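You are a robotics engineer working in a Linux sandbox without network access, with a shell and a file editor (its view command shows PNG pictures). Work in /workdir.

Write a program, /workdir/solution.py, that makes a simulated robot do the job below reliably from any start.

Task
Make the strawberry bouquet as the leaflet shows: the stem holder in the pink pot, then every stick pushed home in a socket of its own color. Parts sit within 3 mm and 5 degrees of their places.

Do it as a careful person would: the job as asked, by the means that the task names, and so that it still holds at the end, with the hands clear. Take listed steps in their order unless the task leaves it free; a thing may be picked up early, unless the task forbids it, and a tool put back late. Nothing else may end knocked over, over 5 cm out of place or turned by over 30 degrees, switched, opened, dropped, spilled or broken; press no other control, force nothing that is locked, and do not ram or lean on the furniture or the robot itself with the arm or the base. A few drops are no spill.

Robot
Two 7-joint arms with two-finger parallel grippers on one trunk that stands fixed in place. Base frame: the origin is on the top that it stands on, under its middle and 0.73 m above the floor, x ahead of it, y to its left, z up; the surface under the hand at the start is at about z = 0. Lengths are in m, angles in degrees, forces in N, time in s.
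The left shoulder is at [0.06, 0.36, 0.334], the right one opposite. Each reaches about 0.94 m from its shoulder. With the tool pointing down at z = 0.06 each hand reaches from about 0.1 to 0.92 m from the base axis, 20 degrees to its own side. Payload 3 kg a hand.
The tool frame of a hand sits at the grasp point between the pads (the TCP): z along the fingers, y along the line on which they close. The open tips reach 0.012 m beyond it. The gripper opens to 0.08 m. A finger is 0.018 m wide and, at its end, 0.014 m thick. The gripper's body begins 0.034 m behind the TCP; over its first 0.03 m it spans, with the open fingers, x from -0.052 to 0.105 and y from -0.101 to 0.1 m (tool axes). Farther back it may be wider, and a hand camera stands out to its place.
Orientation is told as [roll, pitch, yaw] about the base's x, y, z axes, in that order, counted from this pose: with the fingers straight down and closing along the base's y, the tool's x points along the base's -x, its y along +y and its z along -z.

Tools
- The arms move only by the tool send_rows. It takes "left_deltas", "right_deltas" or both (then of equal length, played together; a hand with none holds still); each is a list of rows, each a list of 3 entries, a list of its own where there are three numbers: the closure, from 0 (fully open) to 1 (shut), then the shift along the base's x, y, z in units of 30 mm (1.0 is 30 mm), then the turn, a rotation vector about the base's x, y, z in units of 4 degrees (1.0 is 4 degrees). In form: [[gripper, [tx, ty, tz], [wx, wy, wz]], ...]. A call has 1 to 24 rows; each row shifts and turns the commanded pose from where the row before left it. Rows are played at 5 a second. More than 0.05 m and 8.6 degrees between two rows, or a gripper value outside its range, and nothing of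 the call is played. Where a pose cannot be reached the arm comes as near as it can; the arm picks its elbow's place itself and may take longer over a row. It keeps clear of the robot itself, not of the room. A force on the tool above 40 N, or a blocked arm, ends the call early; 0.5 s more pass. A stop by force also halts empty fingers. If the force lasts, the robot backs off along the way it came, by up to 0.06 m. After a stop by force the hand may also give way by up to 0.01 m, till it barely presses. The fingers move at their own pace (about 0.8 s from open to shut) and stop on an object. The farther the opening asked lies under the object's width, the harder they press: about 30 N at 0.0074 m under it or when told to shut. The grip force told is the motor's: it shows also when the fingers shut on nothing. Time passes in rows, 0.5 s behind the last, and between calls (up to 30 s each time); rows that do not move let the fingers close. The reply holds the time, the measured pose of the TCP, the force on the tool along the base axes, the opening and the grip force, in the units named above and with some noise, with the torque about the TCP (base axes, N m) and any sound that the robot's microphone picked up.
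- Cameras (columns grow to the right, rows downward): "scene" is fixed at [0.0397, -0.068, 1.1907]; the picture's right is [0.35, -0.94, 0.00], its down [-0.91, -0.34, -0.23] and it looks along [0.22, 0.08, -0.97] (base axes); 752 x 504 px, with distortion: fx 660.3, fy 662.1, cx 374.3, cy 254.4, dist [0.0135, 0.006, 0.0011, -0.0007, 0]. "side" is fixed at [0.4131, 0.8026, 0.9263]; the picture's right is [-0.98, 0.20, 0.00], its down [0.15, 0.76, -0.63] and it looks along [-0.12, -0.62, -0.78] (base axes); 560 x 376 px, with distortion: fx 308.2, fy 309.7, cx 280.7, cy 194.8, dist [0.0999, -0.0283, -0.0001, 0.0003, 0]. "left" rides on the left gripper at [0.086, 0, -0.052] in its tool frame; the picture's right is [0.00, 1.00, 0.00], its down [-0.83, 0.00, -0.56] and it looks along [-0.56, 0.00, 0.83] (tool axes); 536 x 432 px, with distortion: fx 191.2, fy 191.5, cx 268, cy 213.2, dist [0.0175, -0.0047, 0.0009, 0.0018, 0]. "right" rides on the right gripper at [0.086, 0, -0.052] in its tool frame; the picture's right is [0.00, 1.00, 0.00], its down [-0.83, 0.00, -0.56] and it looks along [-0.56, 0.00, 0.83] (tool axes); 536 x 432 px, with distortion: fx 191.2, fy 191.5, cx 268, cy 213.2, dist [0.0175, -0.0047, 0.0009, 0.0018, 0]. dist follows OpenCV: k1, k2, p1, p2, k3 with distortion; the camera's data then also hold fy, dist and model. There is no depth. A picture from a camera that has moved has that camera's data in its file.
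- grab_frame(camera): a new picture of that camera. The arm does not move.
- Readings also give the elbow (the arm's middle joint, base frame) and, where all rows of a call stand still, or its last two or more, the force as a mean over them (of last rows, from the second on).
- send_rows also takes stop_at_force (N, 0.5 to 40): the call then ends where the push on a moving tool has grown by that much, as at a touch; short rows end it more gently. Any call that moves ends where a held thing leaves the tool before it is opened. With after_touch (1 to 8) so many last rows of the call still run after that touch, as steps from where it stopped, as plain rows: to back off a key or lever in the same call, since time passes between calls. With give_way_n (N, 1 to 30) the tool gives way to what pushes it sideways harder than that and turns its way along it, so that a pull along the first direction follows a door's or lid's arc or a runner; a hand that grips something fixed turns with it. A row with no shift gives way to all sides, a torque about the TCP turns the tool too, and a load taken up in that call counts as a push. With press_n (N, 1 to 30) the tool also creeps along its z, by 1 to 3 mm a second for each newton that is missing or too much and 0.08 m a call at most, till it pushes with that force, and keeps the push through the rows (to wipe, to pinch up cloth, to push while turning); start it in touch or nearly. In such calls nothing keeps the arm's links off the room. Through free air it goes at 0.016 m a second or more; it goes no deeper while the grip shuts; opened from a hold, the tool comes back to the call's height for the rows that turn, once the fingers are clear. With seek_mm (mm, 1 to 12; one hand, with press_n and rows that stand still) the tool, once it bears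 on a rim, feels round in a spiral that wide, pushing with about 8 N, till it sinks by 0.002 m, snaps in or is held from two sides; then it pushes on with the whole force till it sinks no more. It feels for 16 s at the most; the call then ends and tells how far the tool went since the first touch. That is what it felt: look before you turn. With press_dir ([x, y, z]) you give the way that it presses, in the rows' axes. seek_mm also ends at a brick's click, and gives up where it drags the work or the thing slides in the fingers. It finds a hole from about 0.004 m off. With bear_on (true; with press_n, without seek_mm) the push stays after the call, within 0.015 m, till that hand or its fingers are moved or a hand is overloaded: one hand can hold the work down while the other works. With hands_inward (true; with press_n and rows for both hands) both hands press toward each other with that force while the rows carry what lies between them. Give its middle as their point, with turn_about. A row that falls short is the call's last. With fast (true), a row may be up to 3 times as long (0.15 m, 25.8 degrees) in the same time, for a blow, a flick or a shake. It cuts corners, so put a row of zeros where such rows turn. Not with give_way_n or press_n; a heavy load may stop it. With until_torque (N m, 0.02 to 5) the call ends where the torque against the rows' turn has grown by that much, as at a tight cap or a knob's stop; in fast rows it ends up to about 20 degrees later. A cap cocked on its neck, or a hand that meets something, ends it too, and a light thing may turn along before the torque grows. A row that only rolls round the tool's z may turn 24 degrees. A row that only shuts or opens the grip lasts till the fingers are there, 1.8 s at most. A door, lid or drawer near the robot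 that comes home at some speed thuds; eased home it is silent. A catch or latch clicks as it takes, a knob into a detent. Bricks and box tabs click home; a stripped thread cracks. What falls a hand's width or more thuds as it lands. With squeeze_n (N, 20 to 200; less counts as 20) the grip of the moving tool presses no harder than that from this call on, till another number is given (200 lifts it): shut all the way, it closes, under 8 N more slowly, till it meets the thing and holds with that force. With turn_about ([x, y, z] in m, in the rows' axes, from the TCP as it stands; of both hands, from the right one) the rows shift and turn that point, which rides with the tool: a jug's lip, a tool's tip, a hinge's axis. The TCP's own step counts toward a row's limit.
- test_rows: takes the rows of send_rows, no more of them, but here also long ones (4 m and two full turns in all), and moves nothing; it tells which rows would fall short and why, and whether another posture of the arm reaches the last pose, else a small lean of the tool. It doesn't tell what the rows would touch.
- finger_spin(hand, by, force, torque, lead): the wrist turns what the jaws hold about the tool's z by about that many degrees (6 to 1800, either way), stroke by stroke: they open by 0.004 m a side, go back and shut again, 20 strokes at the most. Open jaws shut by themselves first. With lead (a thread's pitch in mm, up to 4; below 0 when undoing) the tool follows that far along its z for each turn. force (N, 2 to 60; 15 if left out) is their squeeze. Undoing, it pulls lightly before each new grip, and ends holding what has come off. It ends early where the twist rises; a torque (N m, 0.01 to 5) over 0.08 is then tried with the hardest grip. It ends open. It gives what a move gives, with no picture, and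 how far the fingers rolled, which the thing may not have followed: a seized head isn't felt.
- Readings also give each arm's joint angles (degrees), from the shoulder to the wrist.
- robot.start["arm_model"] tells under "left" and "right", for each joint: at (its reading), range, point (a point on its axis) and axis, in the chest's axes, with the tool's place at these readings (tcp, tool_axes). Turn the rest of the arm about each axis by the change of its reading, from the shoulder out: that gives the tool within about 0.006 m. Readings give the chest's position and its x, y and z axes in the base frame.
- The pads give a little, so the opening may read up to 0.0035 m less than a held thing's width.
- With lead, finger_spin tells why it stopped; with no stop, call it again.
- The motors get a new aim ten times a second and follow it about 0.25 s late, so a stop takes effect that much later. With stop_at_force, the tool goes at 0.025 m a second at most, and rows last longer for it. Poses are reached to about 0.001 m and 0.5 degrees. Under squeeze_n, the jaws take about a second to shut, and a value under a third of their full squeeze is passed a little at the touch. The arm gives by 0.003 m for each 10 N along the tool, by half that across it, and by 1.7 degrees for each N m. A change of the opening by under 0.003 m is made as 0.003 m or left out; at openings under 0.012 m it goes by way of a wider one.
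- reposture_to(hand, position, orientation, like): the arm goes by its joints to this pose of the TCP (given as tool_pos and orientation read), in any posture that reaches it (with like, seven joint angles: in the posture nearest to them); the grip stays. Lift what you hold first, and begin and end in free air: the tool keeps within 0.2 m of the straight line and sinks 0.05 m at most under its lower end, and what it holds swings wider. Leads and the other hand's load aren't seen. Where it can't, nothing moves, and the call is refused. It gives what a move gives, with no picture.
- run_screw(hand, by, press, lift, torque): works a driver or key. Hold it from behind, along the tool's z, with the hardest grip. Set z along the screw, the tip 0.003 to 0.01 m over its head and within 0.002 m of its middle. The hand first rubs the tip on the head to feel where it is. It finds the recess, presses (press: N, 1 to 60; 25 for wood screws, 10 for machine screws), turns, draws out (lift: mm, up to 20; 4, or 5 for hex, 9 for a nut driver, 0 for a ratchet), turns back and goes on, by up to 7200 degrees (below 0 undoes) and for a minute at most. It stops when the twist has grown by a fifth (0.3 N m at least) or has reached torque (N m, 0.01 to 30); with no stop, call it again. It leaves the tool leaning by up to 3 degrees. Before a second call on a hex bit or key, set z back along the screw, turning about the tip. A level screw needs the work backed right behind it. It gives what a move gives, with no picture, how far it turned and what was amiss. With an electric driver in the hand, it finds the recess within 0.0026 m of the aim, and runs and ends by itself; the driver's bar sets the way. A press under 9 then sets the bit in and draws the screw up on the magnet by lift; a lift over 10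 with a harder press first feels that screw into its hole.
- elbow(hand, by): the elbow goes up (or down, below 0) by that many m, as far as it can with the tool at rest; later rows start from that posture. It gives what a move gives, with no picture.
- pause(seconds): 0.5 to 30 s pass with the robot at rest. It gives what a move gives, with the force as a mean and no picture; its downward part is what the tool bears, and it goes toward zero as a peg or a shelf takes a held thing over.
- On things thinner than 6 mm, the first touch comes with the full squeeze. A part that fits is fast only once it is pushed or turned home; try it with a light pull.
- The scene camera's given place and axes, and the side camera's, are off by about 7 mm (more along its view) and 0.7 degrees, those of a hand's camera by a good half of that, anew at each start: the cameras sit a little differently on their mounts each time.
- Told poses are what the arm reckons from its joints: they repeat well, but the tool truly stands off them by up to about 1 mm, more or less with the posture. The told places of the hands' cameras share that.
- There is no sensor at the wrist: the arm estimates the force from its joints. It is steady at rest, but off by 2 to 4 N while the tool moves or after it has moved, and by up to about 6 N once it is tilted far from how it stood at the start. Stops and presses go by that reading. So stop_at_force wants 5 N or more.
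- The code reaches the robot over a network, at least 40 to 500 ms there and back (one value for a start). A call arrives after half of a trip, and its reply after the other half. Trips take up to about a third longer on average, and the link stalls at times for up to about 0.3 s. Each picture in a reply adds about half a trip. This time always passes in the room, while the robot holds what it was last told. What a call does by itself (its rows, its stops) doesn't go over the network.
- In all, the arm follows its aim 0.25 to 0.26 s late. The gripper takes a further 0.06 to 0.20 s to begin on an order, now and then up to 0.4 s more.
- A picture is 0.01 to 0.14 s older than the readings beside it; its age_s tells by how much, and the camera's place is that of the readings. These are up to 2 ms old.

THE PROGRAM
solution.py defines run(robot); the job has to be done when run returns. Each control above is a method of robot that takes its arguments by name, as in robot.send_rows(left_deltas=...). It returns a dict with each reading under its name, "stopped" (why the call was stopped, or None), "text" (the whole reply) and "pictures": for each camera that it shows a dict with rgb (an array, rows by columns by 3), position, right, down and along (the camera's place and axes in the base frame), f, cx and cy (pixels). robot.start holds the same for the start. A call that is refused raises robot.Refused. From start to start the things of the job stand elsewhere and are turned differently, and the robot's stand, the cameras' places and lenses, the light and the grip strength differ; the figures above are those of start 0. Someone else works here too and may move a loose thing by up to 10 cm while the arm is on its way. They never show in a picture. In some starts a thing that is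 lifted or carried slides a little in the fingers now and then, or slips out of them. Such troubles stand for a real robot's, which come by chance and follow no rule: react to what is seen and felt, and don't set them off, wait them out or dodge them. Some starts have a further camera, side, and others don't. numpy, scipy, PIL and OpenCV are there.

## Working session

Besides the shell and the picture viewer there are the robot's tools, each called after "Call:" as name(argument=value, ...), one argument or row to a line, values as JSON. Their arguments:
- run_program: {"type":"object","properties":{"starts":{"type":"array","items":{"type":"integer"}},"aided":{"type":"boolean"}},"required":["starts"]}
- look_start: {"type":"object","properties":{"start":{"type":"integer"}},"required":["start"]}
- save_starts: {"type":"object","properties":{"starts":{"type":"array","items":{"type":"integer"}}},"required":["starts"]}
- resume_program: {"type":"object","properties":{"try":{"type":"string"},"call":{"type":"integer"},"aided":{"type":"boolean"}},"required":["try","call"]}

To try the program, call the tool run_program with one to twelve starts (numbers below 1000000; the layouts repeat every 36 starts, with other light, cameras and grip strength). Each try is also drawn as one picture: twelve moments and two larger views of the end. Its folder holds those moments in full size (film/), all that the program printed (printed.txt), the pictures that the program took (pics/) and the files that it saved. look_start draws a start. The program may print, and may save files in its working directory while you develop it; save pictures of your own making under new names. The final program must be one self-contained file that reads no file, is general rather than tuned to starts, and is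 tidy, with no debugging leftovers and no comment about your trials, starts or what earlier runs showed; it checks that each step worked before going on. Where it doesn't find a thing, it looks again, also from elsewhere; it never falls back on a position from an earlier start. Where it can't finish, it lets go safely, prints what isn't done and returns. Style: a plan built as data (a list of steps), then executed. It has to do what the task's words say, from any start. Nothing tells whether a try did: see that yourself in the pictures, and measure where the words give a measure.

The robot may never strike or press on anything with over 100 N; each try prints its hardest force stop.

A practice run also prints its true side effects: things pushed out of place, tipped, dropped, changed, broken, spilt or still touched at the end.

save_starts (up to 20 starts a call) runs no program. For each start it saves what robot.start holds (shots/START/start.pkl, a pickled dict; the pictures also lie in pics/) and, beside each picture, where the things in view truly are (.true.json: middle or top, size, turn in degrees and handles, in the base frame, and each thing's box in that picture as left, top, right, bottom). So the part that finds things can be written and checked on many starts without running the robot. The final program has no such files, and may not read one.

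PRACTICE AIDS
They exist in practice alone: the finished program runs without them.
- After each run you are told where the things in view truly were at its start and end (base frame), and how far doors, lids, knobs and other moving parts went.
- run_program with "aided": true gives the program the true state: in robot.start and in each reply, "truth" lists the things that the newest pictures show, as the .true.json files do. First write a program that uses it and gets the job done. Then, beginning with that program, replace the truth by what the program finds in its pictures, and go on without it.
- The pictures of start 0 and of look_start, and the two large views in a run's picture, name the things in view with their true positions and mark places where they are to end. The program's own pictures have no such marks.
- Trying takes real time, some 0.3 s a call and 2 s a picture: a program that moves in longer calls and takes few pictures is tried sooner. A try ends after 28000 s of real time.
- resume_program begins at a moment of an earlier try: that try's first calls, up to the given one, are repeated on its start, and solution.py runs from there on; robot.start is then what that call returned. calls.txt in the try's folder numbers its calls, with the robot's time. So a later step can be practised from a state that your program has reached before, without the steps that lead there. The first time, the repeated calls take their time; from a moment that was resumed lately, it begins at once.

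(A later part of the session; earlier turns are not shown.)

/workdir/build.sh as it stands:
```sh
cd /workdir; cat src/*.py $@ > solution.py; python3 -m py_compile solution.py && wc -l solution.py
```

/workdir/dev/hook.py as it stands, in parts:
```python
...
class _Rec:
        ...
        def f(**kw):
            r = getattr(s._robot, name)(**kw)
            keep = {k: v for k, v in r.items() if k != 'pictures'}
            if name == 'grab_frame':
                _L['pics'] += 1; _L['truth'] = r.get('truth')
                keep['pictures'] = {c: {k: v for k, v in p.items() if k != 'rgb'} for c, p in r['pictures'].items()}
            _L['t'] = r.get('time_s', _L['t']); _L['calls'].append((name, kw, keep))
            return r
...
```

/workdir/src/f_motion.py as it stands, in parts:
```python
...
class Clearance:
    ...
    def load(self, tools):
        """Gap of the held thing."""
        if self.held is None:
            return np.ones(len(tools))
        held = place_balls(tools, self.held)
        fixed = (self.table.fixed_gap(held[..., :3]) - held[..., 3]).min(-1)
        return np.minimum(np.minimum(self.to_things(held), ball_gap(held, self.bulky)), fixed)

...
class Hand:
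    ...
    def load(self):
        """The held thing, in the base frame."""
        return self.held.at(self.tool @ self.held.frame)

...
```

```bash
cd /workdir; for s in 310 321 346; do echo == $s; grep -E "rack#" runs/046_start$s/log.txt | awk '{printf "%s %s | ", $2,$3}'; echo; grep -E "^[A-Z]|DRAG|SET DOWN|stop:" runs/046_start$s/log.txt | cut -c1-130; done
```

```text
== 310
rack#19 0.0 | rack#20 -0.3 | rack#37 0.4 | rack#38 0.8 | rack#55 -0.0 | rack#56 -0.0 | rack#188 0.0 | rack#189 0.0 | rack#199 0.5 | rack#200 -1.3 | rack#230 -0.4 | rack#231 -0.2 | rack#240 -0.2 | rack#241 -0.1 | rack#250 7.4 | rack#251 14.1 | rack#252 9.8 | rack#253 20.4 | rack#254 6.9 | rack#255 10.2 | rack#277 0.4 | rack#278 0.3 | 
83   SET DOWN [.317,-.096,.096] call 48
147   SET DOWN [.272,-.511,.022] call 69
261   SET DOWN [.448,.407,.02] call 125
379   SET DOWN [.372,.402,.028] call 181
438 DRAG left gold [.213,-.425,.016] by [-.006,.08,.0] z [-.43,-.25,-.87] cost 13.0 call 225
651    stop: refused: it found no way there; nothing moved
651    stop: refused: it found no way there; nothing moved
Setback: the stick is not seen standing in its socket.
Setback: the stick is not seen standing in its socket.
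Another way is needed: the stick cannot be made out between the hands.
Another way is needed: the stick cannot be made out between the hands.
Another way is needed: the stick has turned in the fingers.
915    stop: refused: it found no way there; nothing moved
Another way is needed: the stick has turned in the fingers.
Another way is needed: the stick cannot be made out between the hands.
Setback: the stick is not seen standing in its socket.
1241    stop: refused: it found no way there; nothing moved
Another way is needed: the stick has slid in the fingers.
Another way is needed: the stick has slid in the fingers.
Another way is needed: the stick does not find its socket.
1465    stop: refused: it found no way there; nothing moved
Another way is needed: the left hand was held up (refused: it found no way there; nothing moved).
Another way is needed: the stick has slid in the fingers.
Another way is needed: the stick has slid in the fingers.
Setback: a thing is caught in its place.
Another way is needed: the stick has slid in the fingers.
Another way is needed: the stick has turned in the fingers.
Another way is needed: the stick has turned in the fingers.
Another way is needed: the stick has turned in the fingers.
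Another way is needed: the stick has slid in the fingers.
Another way is needed: the stick has slid in the fingers.
Another way is needed: the stick has turned in the fingers.
Another way is needed: the stick is not where it was between the hands.
Setback: the left hand did not get hold.
Setback: the left hand did not get hold.
Setback: the left hand did not get hold.
Another way is needed: the stick is not where it was between the hands.
Setback: the left hand did not get hold.
Setback: the left hand did not get hold.
Setback: the left hand met something on its way in.
Another way is needed: the stick has turned in the fingers.
2816   SET DOWN [.447,-.495,.028] call 1614
== 321
rack#27 1.0 | rack#28 -2.5 | rack#35 -0.0 | rack#36 -0.0 | rack#43 -2.1 | rack#44 -1.5 | rack#80 0.6 | rack#81 0.6 | rack#104 1.2 | rack#105 1.1 | rack#112 0.8 | rack#113 0.9 | rack#120 -1.5 | rack#121 -1.7 | 
78   SET DOWN [.247,-.032,.097] call 47
Another way is needed: the stick cannot be made out between the hands.
Another way is needed: the stick cannot be made out between the hands.
Another way is needed: the stick has turned in the fingers.
Another way is needed: the stick has turned in the fingers.
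Another way is needed: the stick has turned in the fingers.
Another way is needed: the stick cannot be made out between the hands.
Another way is needed: the stick has slid in the fingers.
Another way is needed: the stick has slid in the fingers.
Another way is needed: the stick has slid in the fingers.
Another way is needed: the stick has slid in the fingers.
Setback: the left hand has lost its load.
Another way is needed: the right hand was held up (refused: out of reach).
Another way is needed: the left hand was held up (refused: out of reach).
== 346
rack#34 0.2 | rack#35 0.3 | rack#52 -0.0 | rack#53 -0.0 | rack#70 -0.0 | rack#71 -0.0 | rack#191 0.2 | rack#192 0.2 | rack#199 -0.3 | rack#200 -0.2 | rack#230 -0.4 | rack#231 -0.3 | rack#238 -0.5 | rack#239 -0.8 | rack#249 9.5 | rack#250 -0.3 | 
98   SET DOWN [.315,-.096,.097] call 48
Setback: a thing is not where it was seen.
265   SET DOWN [.419,.42,.022] call 111
391   SET DOWN [.176,.196,.025] call 164
519   SET DOWN [.404,.36,.023] call 220
588 DRAG left gold [.212,-.425,.016] by [-.006,.08,.0] z [-.43,-.25,-.87] cost 12.5 call 261
Setback: the stick is not seen standing in its socket.
Setback: the stick met something on its way to the socket.
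Another way is needed: the stick has turned in the fingers.
Another way is needed: the stick cannot be made out between the hands.
Another way is needed: the stick cannot be made out between the hands.
1420    stop: refused: it found no way there; nothing moved
Another way is needed: the stick has slid in the fingers.
1633    stop: refused: it found no way there; nothing moved
Another way is needed: the left hand was held up (refused: it found no way there; nothing moved).
Another way is needed: the stick has slid in the fingers.
Another way is needed: the stick has slid in the fingers.
Another way is needed: the stick has turned in the fingers.
Another way is needed: the stick has turned in the fingers.
Another way is needed: the stick has turned in the fingers.
Setback: the left hand did not get hold.
Another way is needed: the stick has turned in the fingers.
Another way is needed: the stick has turned in the fingers.
Setback: the left hand did not get hold.
Another way is needed: the stick has turned in the fingers.
Another way is needed: the stick has turned in the fingers.
Another way is needed: the stick is not where it was between the hands.
Another way is needed: the stick has turned in the fingers.
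2724    stop: refused: it found no way there; nothing moved
Another way is needed: the stick has turned in the fingers.
2752   SET DOWN [.424,-.51,.028] call 1318
Another way is needed: the stick has slid in the fingers.
```

View /workdir/runs/046_start310/film.png

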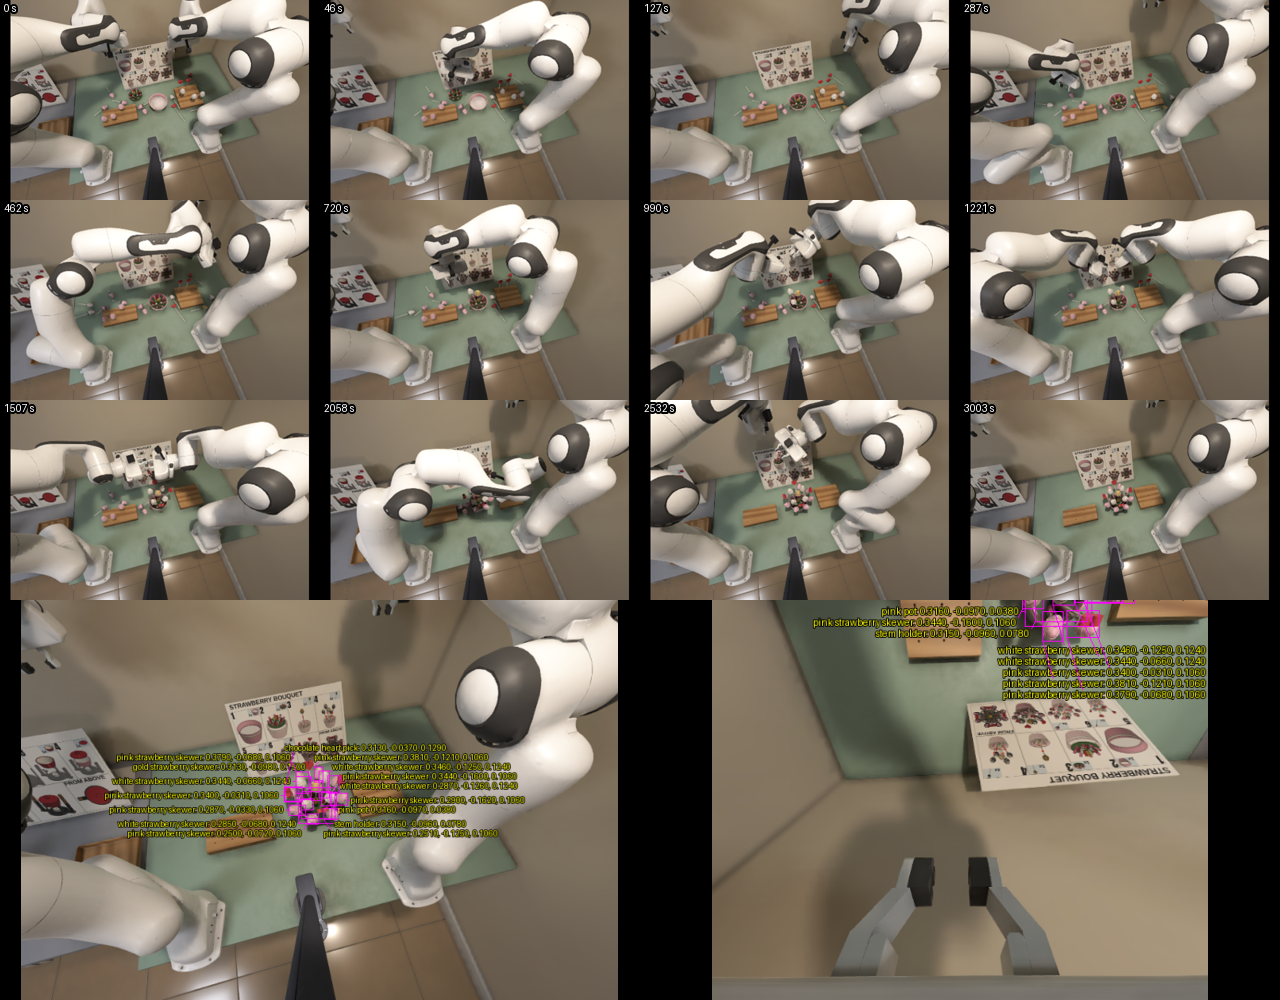

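```bash
cd /workdir && grep -n -B8 -A22 "rack#250" runs/046_start310/log.txt | cut -c1-150; grep -n -B6 -A6 "rack#249" runs/046_start346/log.txt | cut -c1-150; ls runs/046_start310/pics | sed -n '1,6p'; ls runs/046_start310/pics | wc -l; sed -n '/def spot(/,/^    def spot_in_pot/p' src/g_work.py
```

```text
305-1674     see#247 pot  ev 0.68 [] d [-0.1,-0.5,-0.1] 0deg err [0.4,-0.7,-0.1]
306-1674     see#247 holder  ev 0.32 [] d [0.4,0.3,0.0] 0deg err [-0.2,-1.0,-0.4]
307-1674     off [-1.3,-0.6,5.0] ang 0.3
308-1678     touch short 4.7
309-1682     stands#248 True ev 0.48 [.48,.5,.74] lean 2.3  err [1.3,-0.9,-1.3] tilt -1
310-1682   PICK right pink [.269,.279,.092] set [0,-20,15,0,4,0,8] cost 1.2 exit 1 call 932
311-1691     see#249 pink  ev 0.57 [.61,.5,.79] d [0.6,-0.3,0.7] 0deg err [0.0,0.2,1.0] tilt -1
312-1696     shut 31.9 of 35.0 grips 0.0 18.3
313:1697     rack#250 7.4 [-1.2,0.0,-0.2]
314-1699     rack#251 14.1 [1.0,0.4,-0.3]
315-1701     rack#252 9.8 [-0.6,-0.7,0.1]
316-1702     rack#253 20.4 [-0.7,1.6,-5.6]
317-1705     rack#254 6.9 [0.8,1.5,-1.0]
318-1706     rack#255 10.2 [-1.0,0.1,-1.0]
319-Setback: a thing is caught in its place.
320-1792 SURVEY pics 256-275 sticks 17 loose 5 planted 11 seated True
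321-1792   PICK right pink [.271,.278,.091] set [0,-30,315,0,4,0,8] cost 1.3 exit 1 call 1015
322-1808     see#276 pink  ev 0.57 [.6,.5,.64] d [1.5,-0.6,0.2] 0deg err [1.3,-0.7,0.3] tilt -0
323-1813     shut 31.7 of 35.0 grips 0.1 19.1
324-1814     rack#277 0.4 [-0.4,0.4,-1.3]
325-1816     rack#278 0.3 [-0.5,1.0,-2.2]
326-1821     see#279 rack  ev 0.75 [] d [0.8,-0.8,0.1] 0deg err [-13.7,286.2,0.1]
327-1824     hold#280 was 0.52 ev 0.56 [.49,.7,.75] at [0.0,-0.4,3.2] tip [-42.2,0.2,77.9] err [0.3,-0.3,-0.4] tilt 1 dtip [0.7,0.3,0.8] TIP
328-1824   INSERT right 15 cost 0.5 call 1029
329-1830     hold#281 was 0.54 ev 0.55 [.49,.65,.74] dtip [1.2,0.1,0.6] 
330-1830     see#281 pot  ev 0.60 [] d [0.1,-0.7,-0.1] 0deg err [1.1,-0.5,-0.1]
331-1830     see#281 holder  ev 0.36 [] d [0.1,0.0,0.0] 0deg err [0.1,-1.2,-0.8]
332-1832     hold#282 was 0.60 ev 0.61 [.55,.72,.74] dtip [0.4,0.0,0.3] 
333-1832     see#282 pot  ev 0.55 [] d [0.1,0.3,-0.2] 0deg err [1.1,0.5,-0.2]
334-1832     see#282 holder  ev 0.34 [] d [0.2,0.0,0.0] 0deg err [0.2,-0.4,-0.7]
335-1832     off [-1.0,0.2,5.3] ang 0.4
291-1909     off [-0.7,-0.2,5.0] ang 0.2
292-1913     touch short 8.0
293-1919     stands#247 True ev 0.58 [.61,.5,.82] lean 3.2  err [-0.3,-0.9,-2.2] tilt -1
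294-1919   PICK right pink [.269,.279,.092] set [0,-20,15,0,4,0,8] cost 1.4 exit 1 call 915
295-1929     see#248 pink  ev 0.58 [.62,.5,.8] d [0.4,0.2,0.7] 0deg err [-0.5,0.5,1.1] tilt 0
296-1935     shut 32.0 of 35.0 grips 0.0 19.5
297:1936     rack#249 9.5 [-1.3,-0.9,-1.2]
298-1938     rack#250 -0.3 [1.2,0.6,-0.8]
299-1944     see#251 rack  ev 0.79 [] d [1.5,-0.7,0.3] 0deg err [-13.9,286.4,0.3]
300-1947     hold#252 was 0.08 ev 0.73 [.71,.78,.72] at [-1.2,0.2,6.9] tip [-30.3,-2.5,87.4] err [-1.7,0.1,-0.7] tilt 1 dtip [-0.8,-2.3,4.8] TIP
301-1947   INSERT right 10 cost 0.8 call 929
302-1950     hold#253 was 0.54 ev 0.65 [.69,.58,.79] dtip [-3.5,0.2,-0.6] 
303-Another way is needed: the stick has slid in the fingers.
000_left.json
000_left.png
000_right.json
000_right.png
000_scene.json
000_scene.png
930
    def spot(self, thing, view, guesses=(), play=None, needed=SEEN):
        """A twin of the thing where the picture shows it, near its frame or the guessed ones; or None.

        An arm's told pose is off by a little, differently in each posture, so a hand is steered by
        where its own camera shows a thing from close by.
        """
        play = play or (([3, 3, 2.5], [2, 2, 4]) if thing.kind else ([3, 3, 1], [0.2, 0.2, 2]))
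        trials = [thing.at(frame).loosened(leeway(*play)) for frame in list(guesses) or [thing.frame]]
        best, borne_out = best_fit([(trial, self.shown(thing, view, trial)) for trial in trials], (7, 4, 2.5, 1.5))
        return best if borne_out > needed else None

    def spot_in_pot(self, view):
```

```bash
cd /workdir && ls runs/046_start310/pics | grep -v json | sed -n '252,260p'; python3 - <<'E'
import glob,cv2,numpy as np
fs=sorted(f for f in glob.glob('runs/046_start310/pics/*.png') if not f.split('/')[-1].startswith('000_'))
fs=sorted(fs,key=lambda f:int(f.split('/')[-1].split('_')[0]))
sel=fs[249:255]; print(sel)
ims=[cv2.imread(f) for f in sel]
cv2.imwrite('/tmp/r.png',np.vstack([np.hstack(ims[0::2]),np.hstack(ims[1::2])]))
E
```

```text
1779_left.png
1781_left.png
1783_left.png
1785_left.png
1788_left.png
1792_right.png
1795_right.png
1798_right.png
1801_right.png
['runs/046_start310/pics/1005_right.png', 'runs/046_start310/pics/1007_right.png', 'runs/046_start310/pics/1010_right.png', 'runs/046_start310/pics/1012_right.png', 'runs/046_start310/pics/1015_right.png', 'runs/046_start310/pics/1017_right.png']
```

View /tmp/r.png

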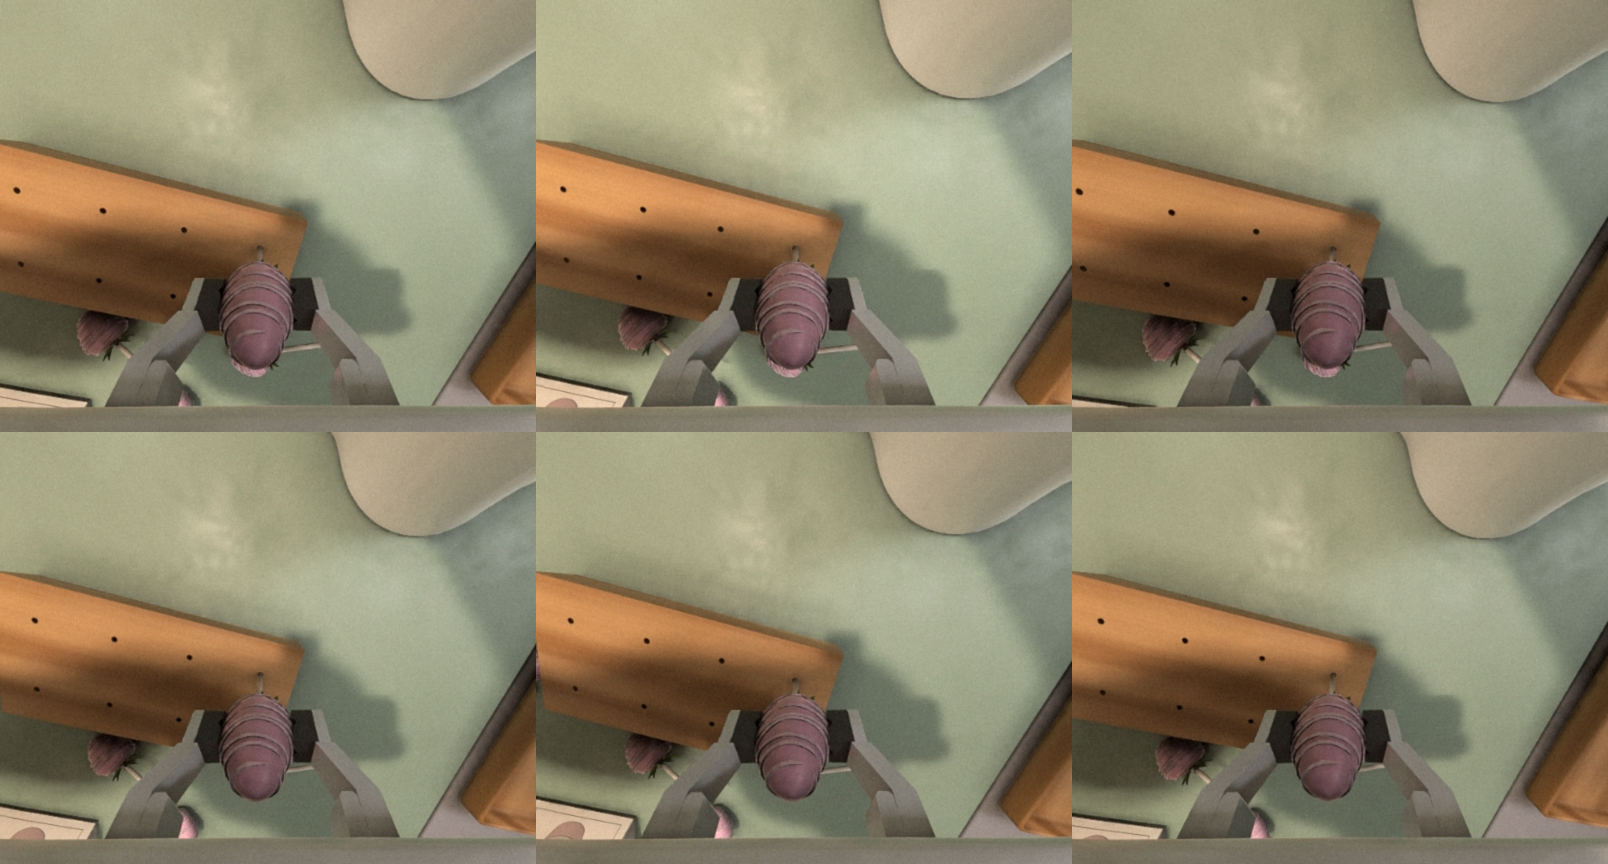

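```bash
cd /workdir && bash build.sh && cp solution.py backup/final_candidate_2.py && cp -r src backup/src_ctx16 && grep -n "hook\|truth\|open(" solution.py | head; python3 -c "
import random
r=random.Random(16); out=[]
while len(out)<10:
    s=r.randrange(400,10000)
    if all(s%36!=o%36 for o in out): out.append(s)
print(out,[s%36 for s in out])"
```

```text
2668 solution.py
[6323, 8272, 7231, 4113, 7719, 495, 7109, 4641, 4297, 4044] [23, 28, 31, 9, 15, 27, 17, 33, 13, 12]
```

```bash
cd /workdir; grep -l "" dev/ex4.py dev/ex5.py; cat dev/ex5.py; ls runs | grep -E "start(13|49|85|121|157|193|229|265)$"
```

```text
dev/ex4.py
dev/ex5.py

def run(robot):
    W = Workplace(robot); L, Rr = W.hands['left'], W.hands['right']
    rng = np.random.default_rng(1)
    def go(h, q):
        tool = h.arm.tool(q); turn = Rotation.from_matrix(tool[:3, :3] @ TOOL_DOWN).as_euler("xyz", degrees=True)
        return W.call("reposture_to", hand=h.name, position=tool[:3, 3].tolist(), orientation=turn.tolist(), like=(q / DEG * h.arm.sense).tolist())
    for h in (L, Rr): h.swing(rest_posture(h.arm))
    roof = W.table.unseen()
    def gaps(h, q):
        o = W.other(h); ob = o.balls(); b = h.arm.balls(q, .08)
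        D = norm(b[:, None, :3] - ob[:, :3]) - b[:, 3:] - ob[:, 3]; D[:8] = 1; i, j = np.unravel_index(D.argmin(), D.shape)
        E = norm(b[22:, None, :3] - b[:12, :3]) - b[22:, 3:] - b[:12, 3]; k, l = np.unravel_index(E.argmin(), E.shape)
        return D.min(), (i, j), E.min(), (k + 22, l), ball_gap(b[None, 8:], POLE)[0]
    for n in range(14):
        h = L if n % 2 == 0 else Rr; own = n >= 8
        base = (h if own else W.other(h)).arm.shoulder
        W.park(W.other(h), roof)
        for _ in range(300):
            d = heading(rng.uniform(-.2, 1.2) * -np.sign(base[1]))
            tool = pose(base * [1, 1, 0] + d * .36 + EZ * rng.uniform(.2, .27), spin(2, rng.uniform(0, 7)) @ spin(1, rng.uniform(0, .4)) @ spin(2, rng.uniform(0, 7)) @ TOOL_DOWN)
            C = W.clearance(h, roof); i, Q, c = C.postures_for(tool[None])
            if not len(Q) or C.free(Q[[c.argmin()]])[0] < .02: continue
            trail = [Q[c.argmin()]]
            while True:
                t = h.arm.follow(trail[-1], shifted(h.arm.tool(trail[-1]), -d * .008))
                if t is None or min(gaps(h, t[-1])[::2]) < .001: break
                trail.append(t[-1])
            g = gaps(h, trail[-1])
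            if g[2 if own else 0] < .012 and C.route(h.posture, trail[0]) is not None: break
        else:
            print(n, 'none'); continue
        try: W.travel(h, trail[0], roof)
        except Setback as e: print(n, e)
        last = None
        for q in trail:
            g = gaps(h, q)
            if min(g[0], g[2]) > .07: continue
            r = go(h, q)
            if r: print(n, h.name, 'own' if own else 'other', 'ok %s' % last, 'refused %.0f %s own %.0f %s pole %.0f' % (g[0] * 1e3, tuple(map(int, g[1])), g[2] * 1e3, tuple(map(int, g[3])), g[4] * 1e3), r[9:40]); break
            last = round(min(g[0], g[2]) * 1e3)
        else: print(n, h.name, 'own' if own else 'other', 'all ok', last, tuple(map(int, g[3 if own else 1])))
        go(h, trail[0])
011_start13
036_start193
039_start13
039_start193
040_start13
040_start193
```

```bash
cd /workdir && for d in runs/039_start13 runs/039_start193 runs/040_start13 runs/040_start193; do echo == $d; cat $d/printed.txt | cut -c1-200 | tail -40; done; grep -l -i "hold.*down\|twist" dev/*.py; python3 - <<'E'
import json,glob
f=glob.glob('shots/13/pics/*scene*.true.json')+glob.glob('shots/13/*scene*.true.json')
print(f)
for t in (lambda j: j if isinstance(j,list) else j.get('things',j))(json.load(open(f[0]))):
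    print({k:v for k,v in t.items() if k in('name','centre','middle','size','tilt','turn')})
E
```

```text
== runs/039_start13
variant A
shut [0.3506 0.2676 0.0933] [ -1.1 -10.4   0.5] [-0.4   0.25  0.23] 0.0337 [ 0.6 -0.6 -1.4]
shut [([0.353, 0.268, 0.067], 2)] others [[0.269, 0.327, 0.065], [0.273, 0.267, 0.065]]
up [0.3505 0.2673 0.0976] [-0.7 -2.3 -2.3] [-0.48  0.   -0.12] 0.0337 [ 0.6 -0.7 -1.2]
Traceback (most recent call last):
  File "solution.py", line 2661, in run
    print(hand.send(one, turn_about=about)); F('tw%d' % n)
          ~~~~~~~~~^^^^^^^^^^^^^^^^^^^^^^^
  File "solution.py", line 1342, in send
    return self.driver.call("send_rows", **{f"{self.name}_deltas": rows}, **options)
           ~~~~~~~~~~~~~~~~^^^^^^^^^^^^^^^^^^^^^^^^^^^^^^^^^^^^^^^^^^^^^^^^^^^^^^^^^
  File "solution.py", line 1451, in call
    raise Setback(f"the {hand.name} hand has lost its load")
<run_path>.Setback: the right hand has lost its load
== runs/039_start193
variant B
shut [0.3528 0.2684 0.0941] [-2.   1.6 -1.3] [ 0.22 -0.11 -0.05] 0.0333 [-0.8  0.6  1.6]
shut [([0.352, 0.268, 0.068], 3)] others [[0.27, 0.33, 0.065], [0.272, 0.268, 0.065]]
steady [0.339 0.152 0.042] [ 0.11  0.61 -0.78] 7.0760066691528545
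Traceback (most recent call last):
  File "solution.py", line 2665, in run
    o.grip(0, 20); job.go_to_start(w); print(job.ease(o, shifted(w.tool, EZ * 3 * MM)))
    ~~~~~~^^^^^^^
  File "solution.py", line 1358, in grip
    if not self.send([(np.zeros(3), np.zeros(3))], squeeze_n=squeeze):
           ~~~~~~~~~^^^^^^^^^^^^^^^^^^^^^^^^^^^^^^^^^^^^^^^^^^^^^^^^^
  File "solution.py", line 1342, in send
    return self.driver.call("send_rows", **{f"{self.name}_deltas": rows}, **options)
           ~~~~~~~~~~~~~~~~^^^^^^^^^^^^^^^^^^^^^^^^^^^^^^^^^^^^^^^^^^^^^^^^^^^^^^^^^
  File "solution.py", line 1451, in call
    raise Setback(f"the {hand.name} hand has lost its load")
<run_path>.Setback: the right hand has lost its load
== runs/040_start13
variant head
steady [0.316 0.15  0.042] [-0.27  0.46 -0.84] 4.926865571496485
0.0
None
press [0.5727 0.4644 0.5257] [ 0.2  0.5 -1. ] 0.0799 [-4.7 -5.9 23.9]
Traceback (most recent call last):
  File "solution.py", line 2658, in run
    job.go_in(way, job.spot(stick, job.look(hand))); F('in')
    ~~~~~~~~~^^^^^^^^^^^^^^^^^^^^^^^^^^^^^^^^^^^^^^
  File "solution.py", line 2284, in go_in
    raise Setback("a thing has moved")
<run_path>.Setback: a thing has moved
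== runs/040_start193
variant head2
steady [0.311 0.142 0.042] [ 0.23  0.39 -0.89] 5.33469955232174
0.0
None
press [0.5731 0.4632 0.5252] [-1.3  0.2  1.6] 0.0801 [-3.8 -7.6 25.5]
in [0.3536 0.2687 0.094 ] [-1.2  0.4  3.8] 0.051 [-3.6 -7.  25.3]
shut [0.3524 0.2685 0.0898] [-3.5  6.2  3.7] 0.0322 [0.6 1.9 3.7]
stopped in row 1 (left hand): the held thing left the tool; the commanded pose is now the measured one
pull0 [0.353  0.2697 0.0911] [-0.5 -0.9  2.6] 0.0 [-1.  -1.1 -0.8]
pull [] others [[0.221, 0.294, 0.063], [0.243, 0.237, 0.063]]
None
pull1 [0.3535 0.2697 0.0948] [-1.7 -0.2  2.3] 0.0 [ 0.9 -0.6 -1. ]
None
pull2 [0.3533 0.2693 0.0987] [-1.3 -1.4  2.2] 0.0 [ 0.8 -0.6 -1.1]
None
pull3 [0.3531 0.2695 0.103 ] [-1.2 -1.1  3. ] 0.0 [ 0.9 -0.6 -1.2]
pull [] others [[0.22, 0.294, 0.063], [0.242, 0.237, 0.063]]
None
pull4 [0.3532 0.2694 0.1068] [-0.8 -1.7  3.3] 0.0 [ 0.9 -0.6 -1.1]
None
pull5 [0.3533 0.2693 0.1109] [ 0.6 -0.7  3. ] 0.0 [ 0.9 -0.6 -1.2]
None
pull6 [0.353  0.2693 0.1149] [ 0.6 -1.4  2.5] 0.0 [ 0.9 -0.6 -1.1]
pull [] others [[0.22, 0.294, 0.063], [0.242, 0.237, 0.063]]
None
pull7 [0.3531 0.2692 0.1186] [ 0.9 -0.7  3.4] 0.0 [ 0.8 -0.5 -1.1]
None
pull8 [0.3531 0.2693 0.1225] [-0.7 -0.7  3.5] 0.0 [ 0.9 -0.6 -1.2]
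None
pull9 [0.3533 0.2698 0.1269] [ 0.3 -0.9  3.1] 0.0 [ 0.9 -0.6 -1.2]
pull [] others [[0.22, 0.294, 0.063], [0.242, 0.237, 0.063]]
end [] others [[0.22, 0.294, 0.063], [0.242, 0.237, 0.063]]
dev/shapecal.py
['shots/13/pics/000_scene.true.json']
{'name': 'pink pot', 'centre': [0.331, -0.04, 0.038], 'size': [0.132, 0.13, 0.076], 'tilt': 0}
{'name': 'stem holder', 'centre': [0.449, 0.11, 0.028], 'size': [0.109, 0.109, 0.055], 'tilt': 0}
{'name': 'gold strawberry skewer', 'centre': [0.334, -0.297, 0.077], 'size': [0.034, 0.034, 0.143], 'tilt': 2}
{'name': 'white strawberry skewer', 'centre': [0.208, -0.195, 0.022], 'size': [0.034, 0.034, 0.143], 'tilt': 100}
{'name': 'white strawberry skewer', 'centre': [0.275, -0.295, 0.077], 'size': [0.034, 0.034, 0.143], 'tilt': 1}
{'name': 'white strawberry skewer', 'centre': [0.275, -0.355, 0.077], 'size': [0.034, 0.034, 0.143], 'tilt': 2}
{'name': 'white strawberry skewer', 'centre': [0.309, -0.188, 0.026], 'size': [0.034, 0.034, 0.143], 'tilt': 104}
{'name': 'pink strawberry skewer', 'centre': [0.27, 0.329, 0.063], 'size': [0.035, 0.034, 0.115], 'tilt': 1}
{'name': 'pink strawberry skewer', 'centre': [0.27, 0.269, 0.063], 'size': [0.035, 0.034, 0.115], 'tilt': 2}
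{'name': 'pink strawberry skewer', 'centre': [0.27, 0.21, 0.063], 'size': [0.035, 0.034, 0.115], 'tilt': 1}
{'name': 'pink strawberry skewer', 'centre': [0.22, 0.11, 0.023], 'size': [0.035, 0.034, 0.115], 'tilt': 104}
{'name': 'pink strawberry skewer', 'centre': [0.465, 0.386, 0.023], 'size': [0.035, 0.034, 0.115], 'tilt': 104}
{'name': 'pink strawberry skewer', 'centre': [0.351, 0.267, 0.064], 'size': [0.035, 0.034, 0.115], 'tilt': 0}
{'name': 'pink strawberry skewer', 'centre': [0.331, 0.209, 0.063], 'size': [0.035, 0.034, 0.115], 'tilt': 1}
{'name': 'pink strawberry skewer', 'centre': [0.354, 0.084, 0.021], 'size': [0.035, 0.034, 0.115], 'tilt': 101}
{'name': 'chocolate heart pick', 'centre': [0.333, -0.354, 0.084], 'size': [0.036, 0.012, 0.156], 'tilt': 1}
```

View /workdir/runs/040_start193/film.png

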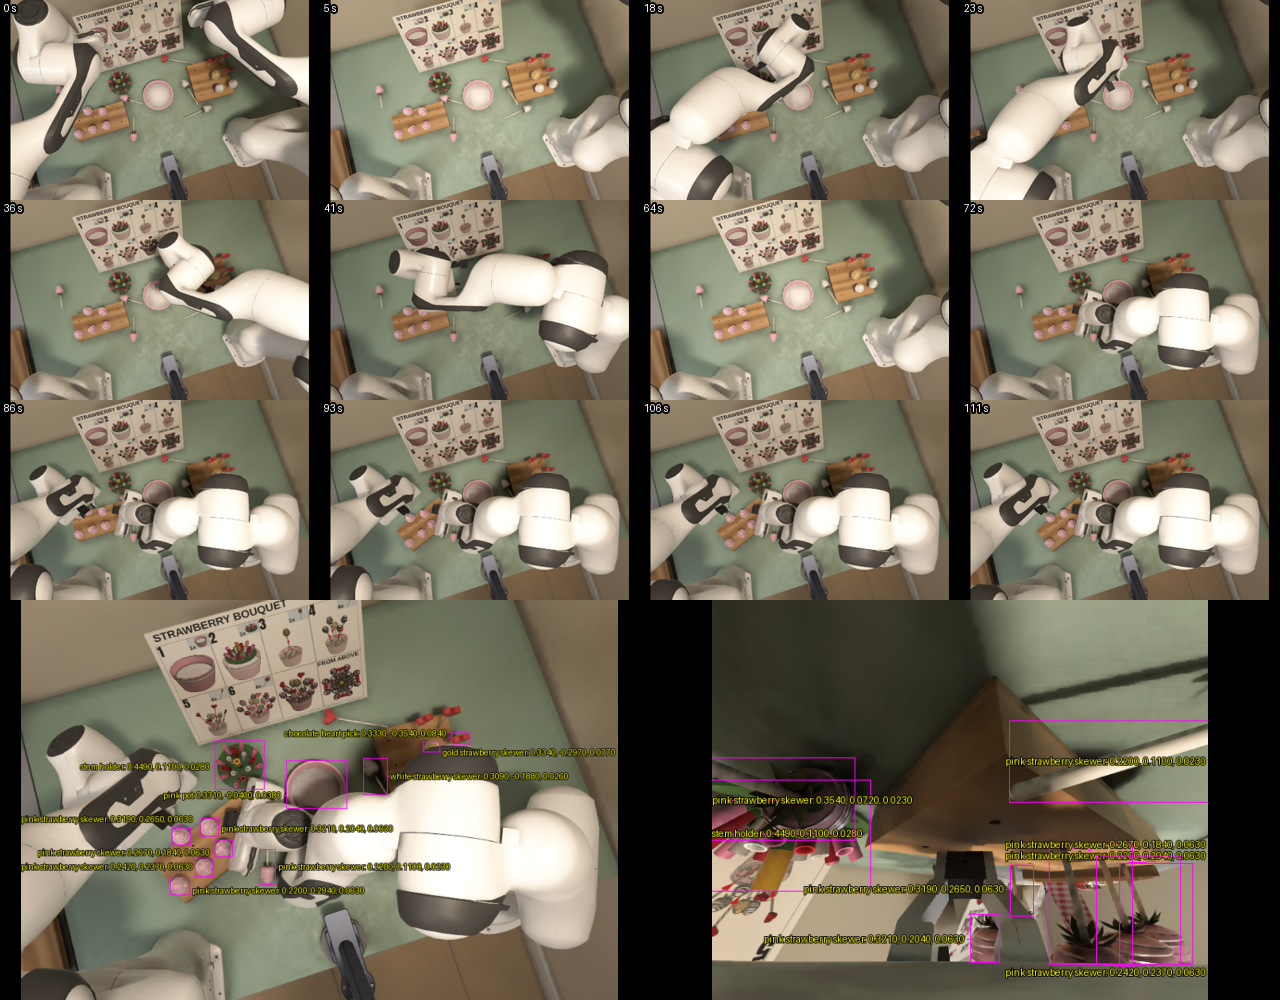

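```bash
cd /workdir && ls runs/040_start193 runs/040_start193/pics runs/039_start13 | head -70; cat runs/040_start193/calls.txt | tail -32 | cut -c1-170; ls dev | grep -i -E "^x|wedge"; sed -n 55,75p src/c_things.py; grep -n "def make_rack" -A16 src/c_things.py
```

```text
runs/039_start13:
calls.txt
film
film.png
pics
printed.txt
solution.py

runs/040_start193:
calls.txt
film
film.png
pics
printed.txt
solution.py

runs/040_start193/pics:
000_left.json
000_left.png
000_right.json
000_right.png
000_scene.json
000_scene.png
000_side.json
000_side.png
005_left.json
005_left.png
007_left.json
007_left.png
010_left.json
010_left.png
012_left.json
012_left.png
015_left.json
015_left.png
017_left.json
017_left.png
019_left.json
019_left.png
025_right.json
025_right.png
028_right.json
028_right.png
031_right.json
031_right.png
033_right.json
033_right.png
035_right.json
035_right.png
039_right.json
039_right.png
043_right.json
043_right.png
056_left.json
056_left.png
062_left.json
062_left.png
067_left.json
067_left.png
072_left.json
072_left.png
077_left.json
077_left.png
078_left.json
078_left.png
32 45.0 s grab_frame
33 46.5 s reposture_to
34 48.6 s reposture_to
35 49.0 s grab_frame
36 51.4 s reposture_to
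37 63.5 s send_rows
38 65.8 s reposture_to
39 68.2 s reposture_to
40 71.8 s send_rows
41 74.2 s send_rows
42 76.4 s send_rows
43 79.2 s reposture_to
44 82.0 s reposture_to
45 82.3 s grab_frame
46 86.3 s send_rows
47 87.5 s send_rows
48 89.1 s send_rows
49 90.5 s send_rows
50 90.8 s grab_frame
51 93.0 s send_rows
52 95.1 s send_rows
53 97.1 s send_rows
54 97.4 s grab_frame
55 99.6 s send_rows
56 101.6 s send_rows
57 103.7 s send_rows
58 104.0 s grab_frame
59 106.2 s send_rows
60 108.2 s send_rows
61 110.3 s send_rows
62 110.6 s grab_frame
63 111.1 s grab_frame
x_jam.py


SLIDING = leeway([8, 8, 0.01], [0.01, 0.01, 6])
SHAFT_RADIUS = 2 * MM
SOCKET_DEPTH, SOCKET_PLAY = 27 * MM, 3 * DEG
HOLDER_SEAT = 50 * MM
HOLDER_RADIUS, HOLDER_TOP = 54 * MM, 8 * MM
POT_RIM = (66.7 * MM, 76 * MM)
RACK_HEIGHT = 30 * MM
RACK_HOLES = ((2, 4), (3, 3))
RACK_PITCH, RACK_FLOOR, RACK_PLAY = 60 * MM, 6 * MM, 2 * DEG
LEAFLET_WIDTH, LEAFLET_FOOT, LEAFLET_TOP = 0.422, np.array([0, 0, 0.0046]), np.array([0.1417, 0, 0.25])

BERRY = rings(np.array([(3.6, 27.7), (8.7, 23.5), (13.2, 15.6), (16.3, 7.3), (17.5, 0.5), (16.6, -7.4), (14.8, -10),
                        (7, -13.7)]) * MM)
BERRY_FILLING = np.array([[0, 0, 2, 17], [0, 0, 11, 14.3], [0, 0, 20, 9], [0, 0, -13, 10], [8, 0, -3, 9], [-8, 0, -3, 9],
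                          [0, 8, -3, 9], [0, -8, -3, 9]]) * MM
HEART = np.array([[side * x, y, z] for x, z in [(0, -16), (15.4, -0.3), (17.6, 5.5), (16.4, 10.3), (12.2, 13.7)]
                  for side in (-1, 1) for y in (-5.7, 5.7)]) * MM
HEART_FILLING = balls(np.array([[x, 0, z] for x, z in [(-11.5, 7), (-6, 7.5), (0, 5), (6, 7.5), (11.5, 7), (-10, 2),
                                                       (10, 2), (-5, -3), (5, -3), (0, -9)]]) * MM, 7 * MM)
```

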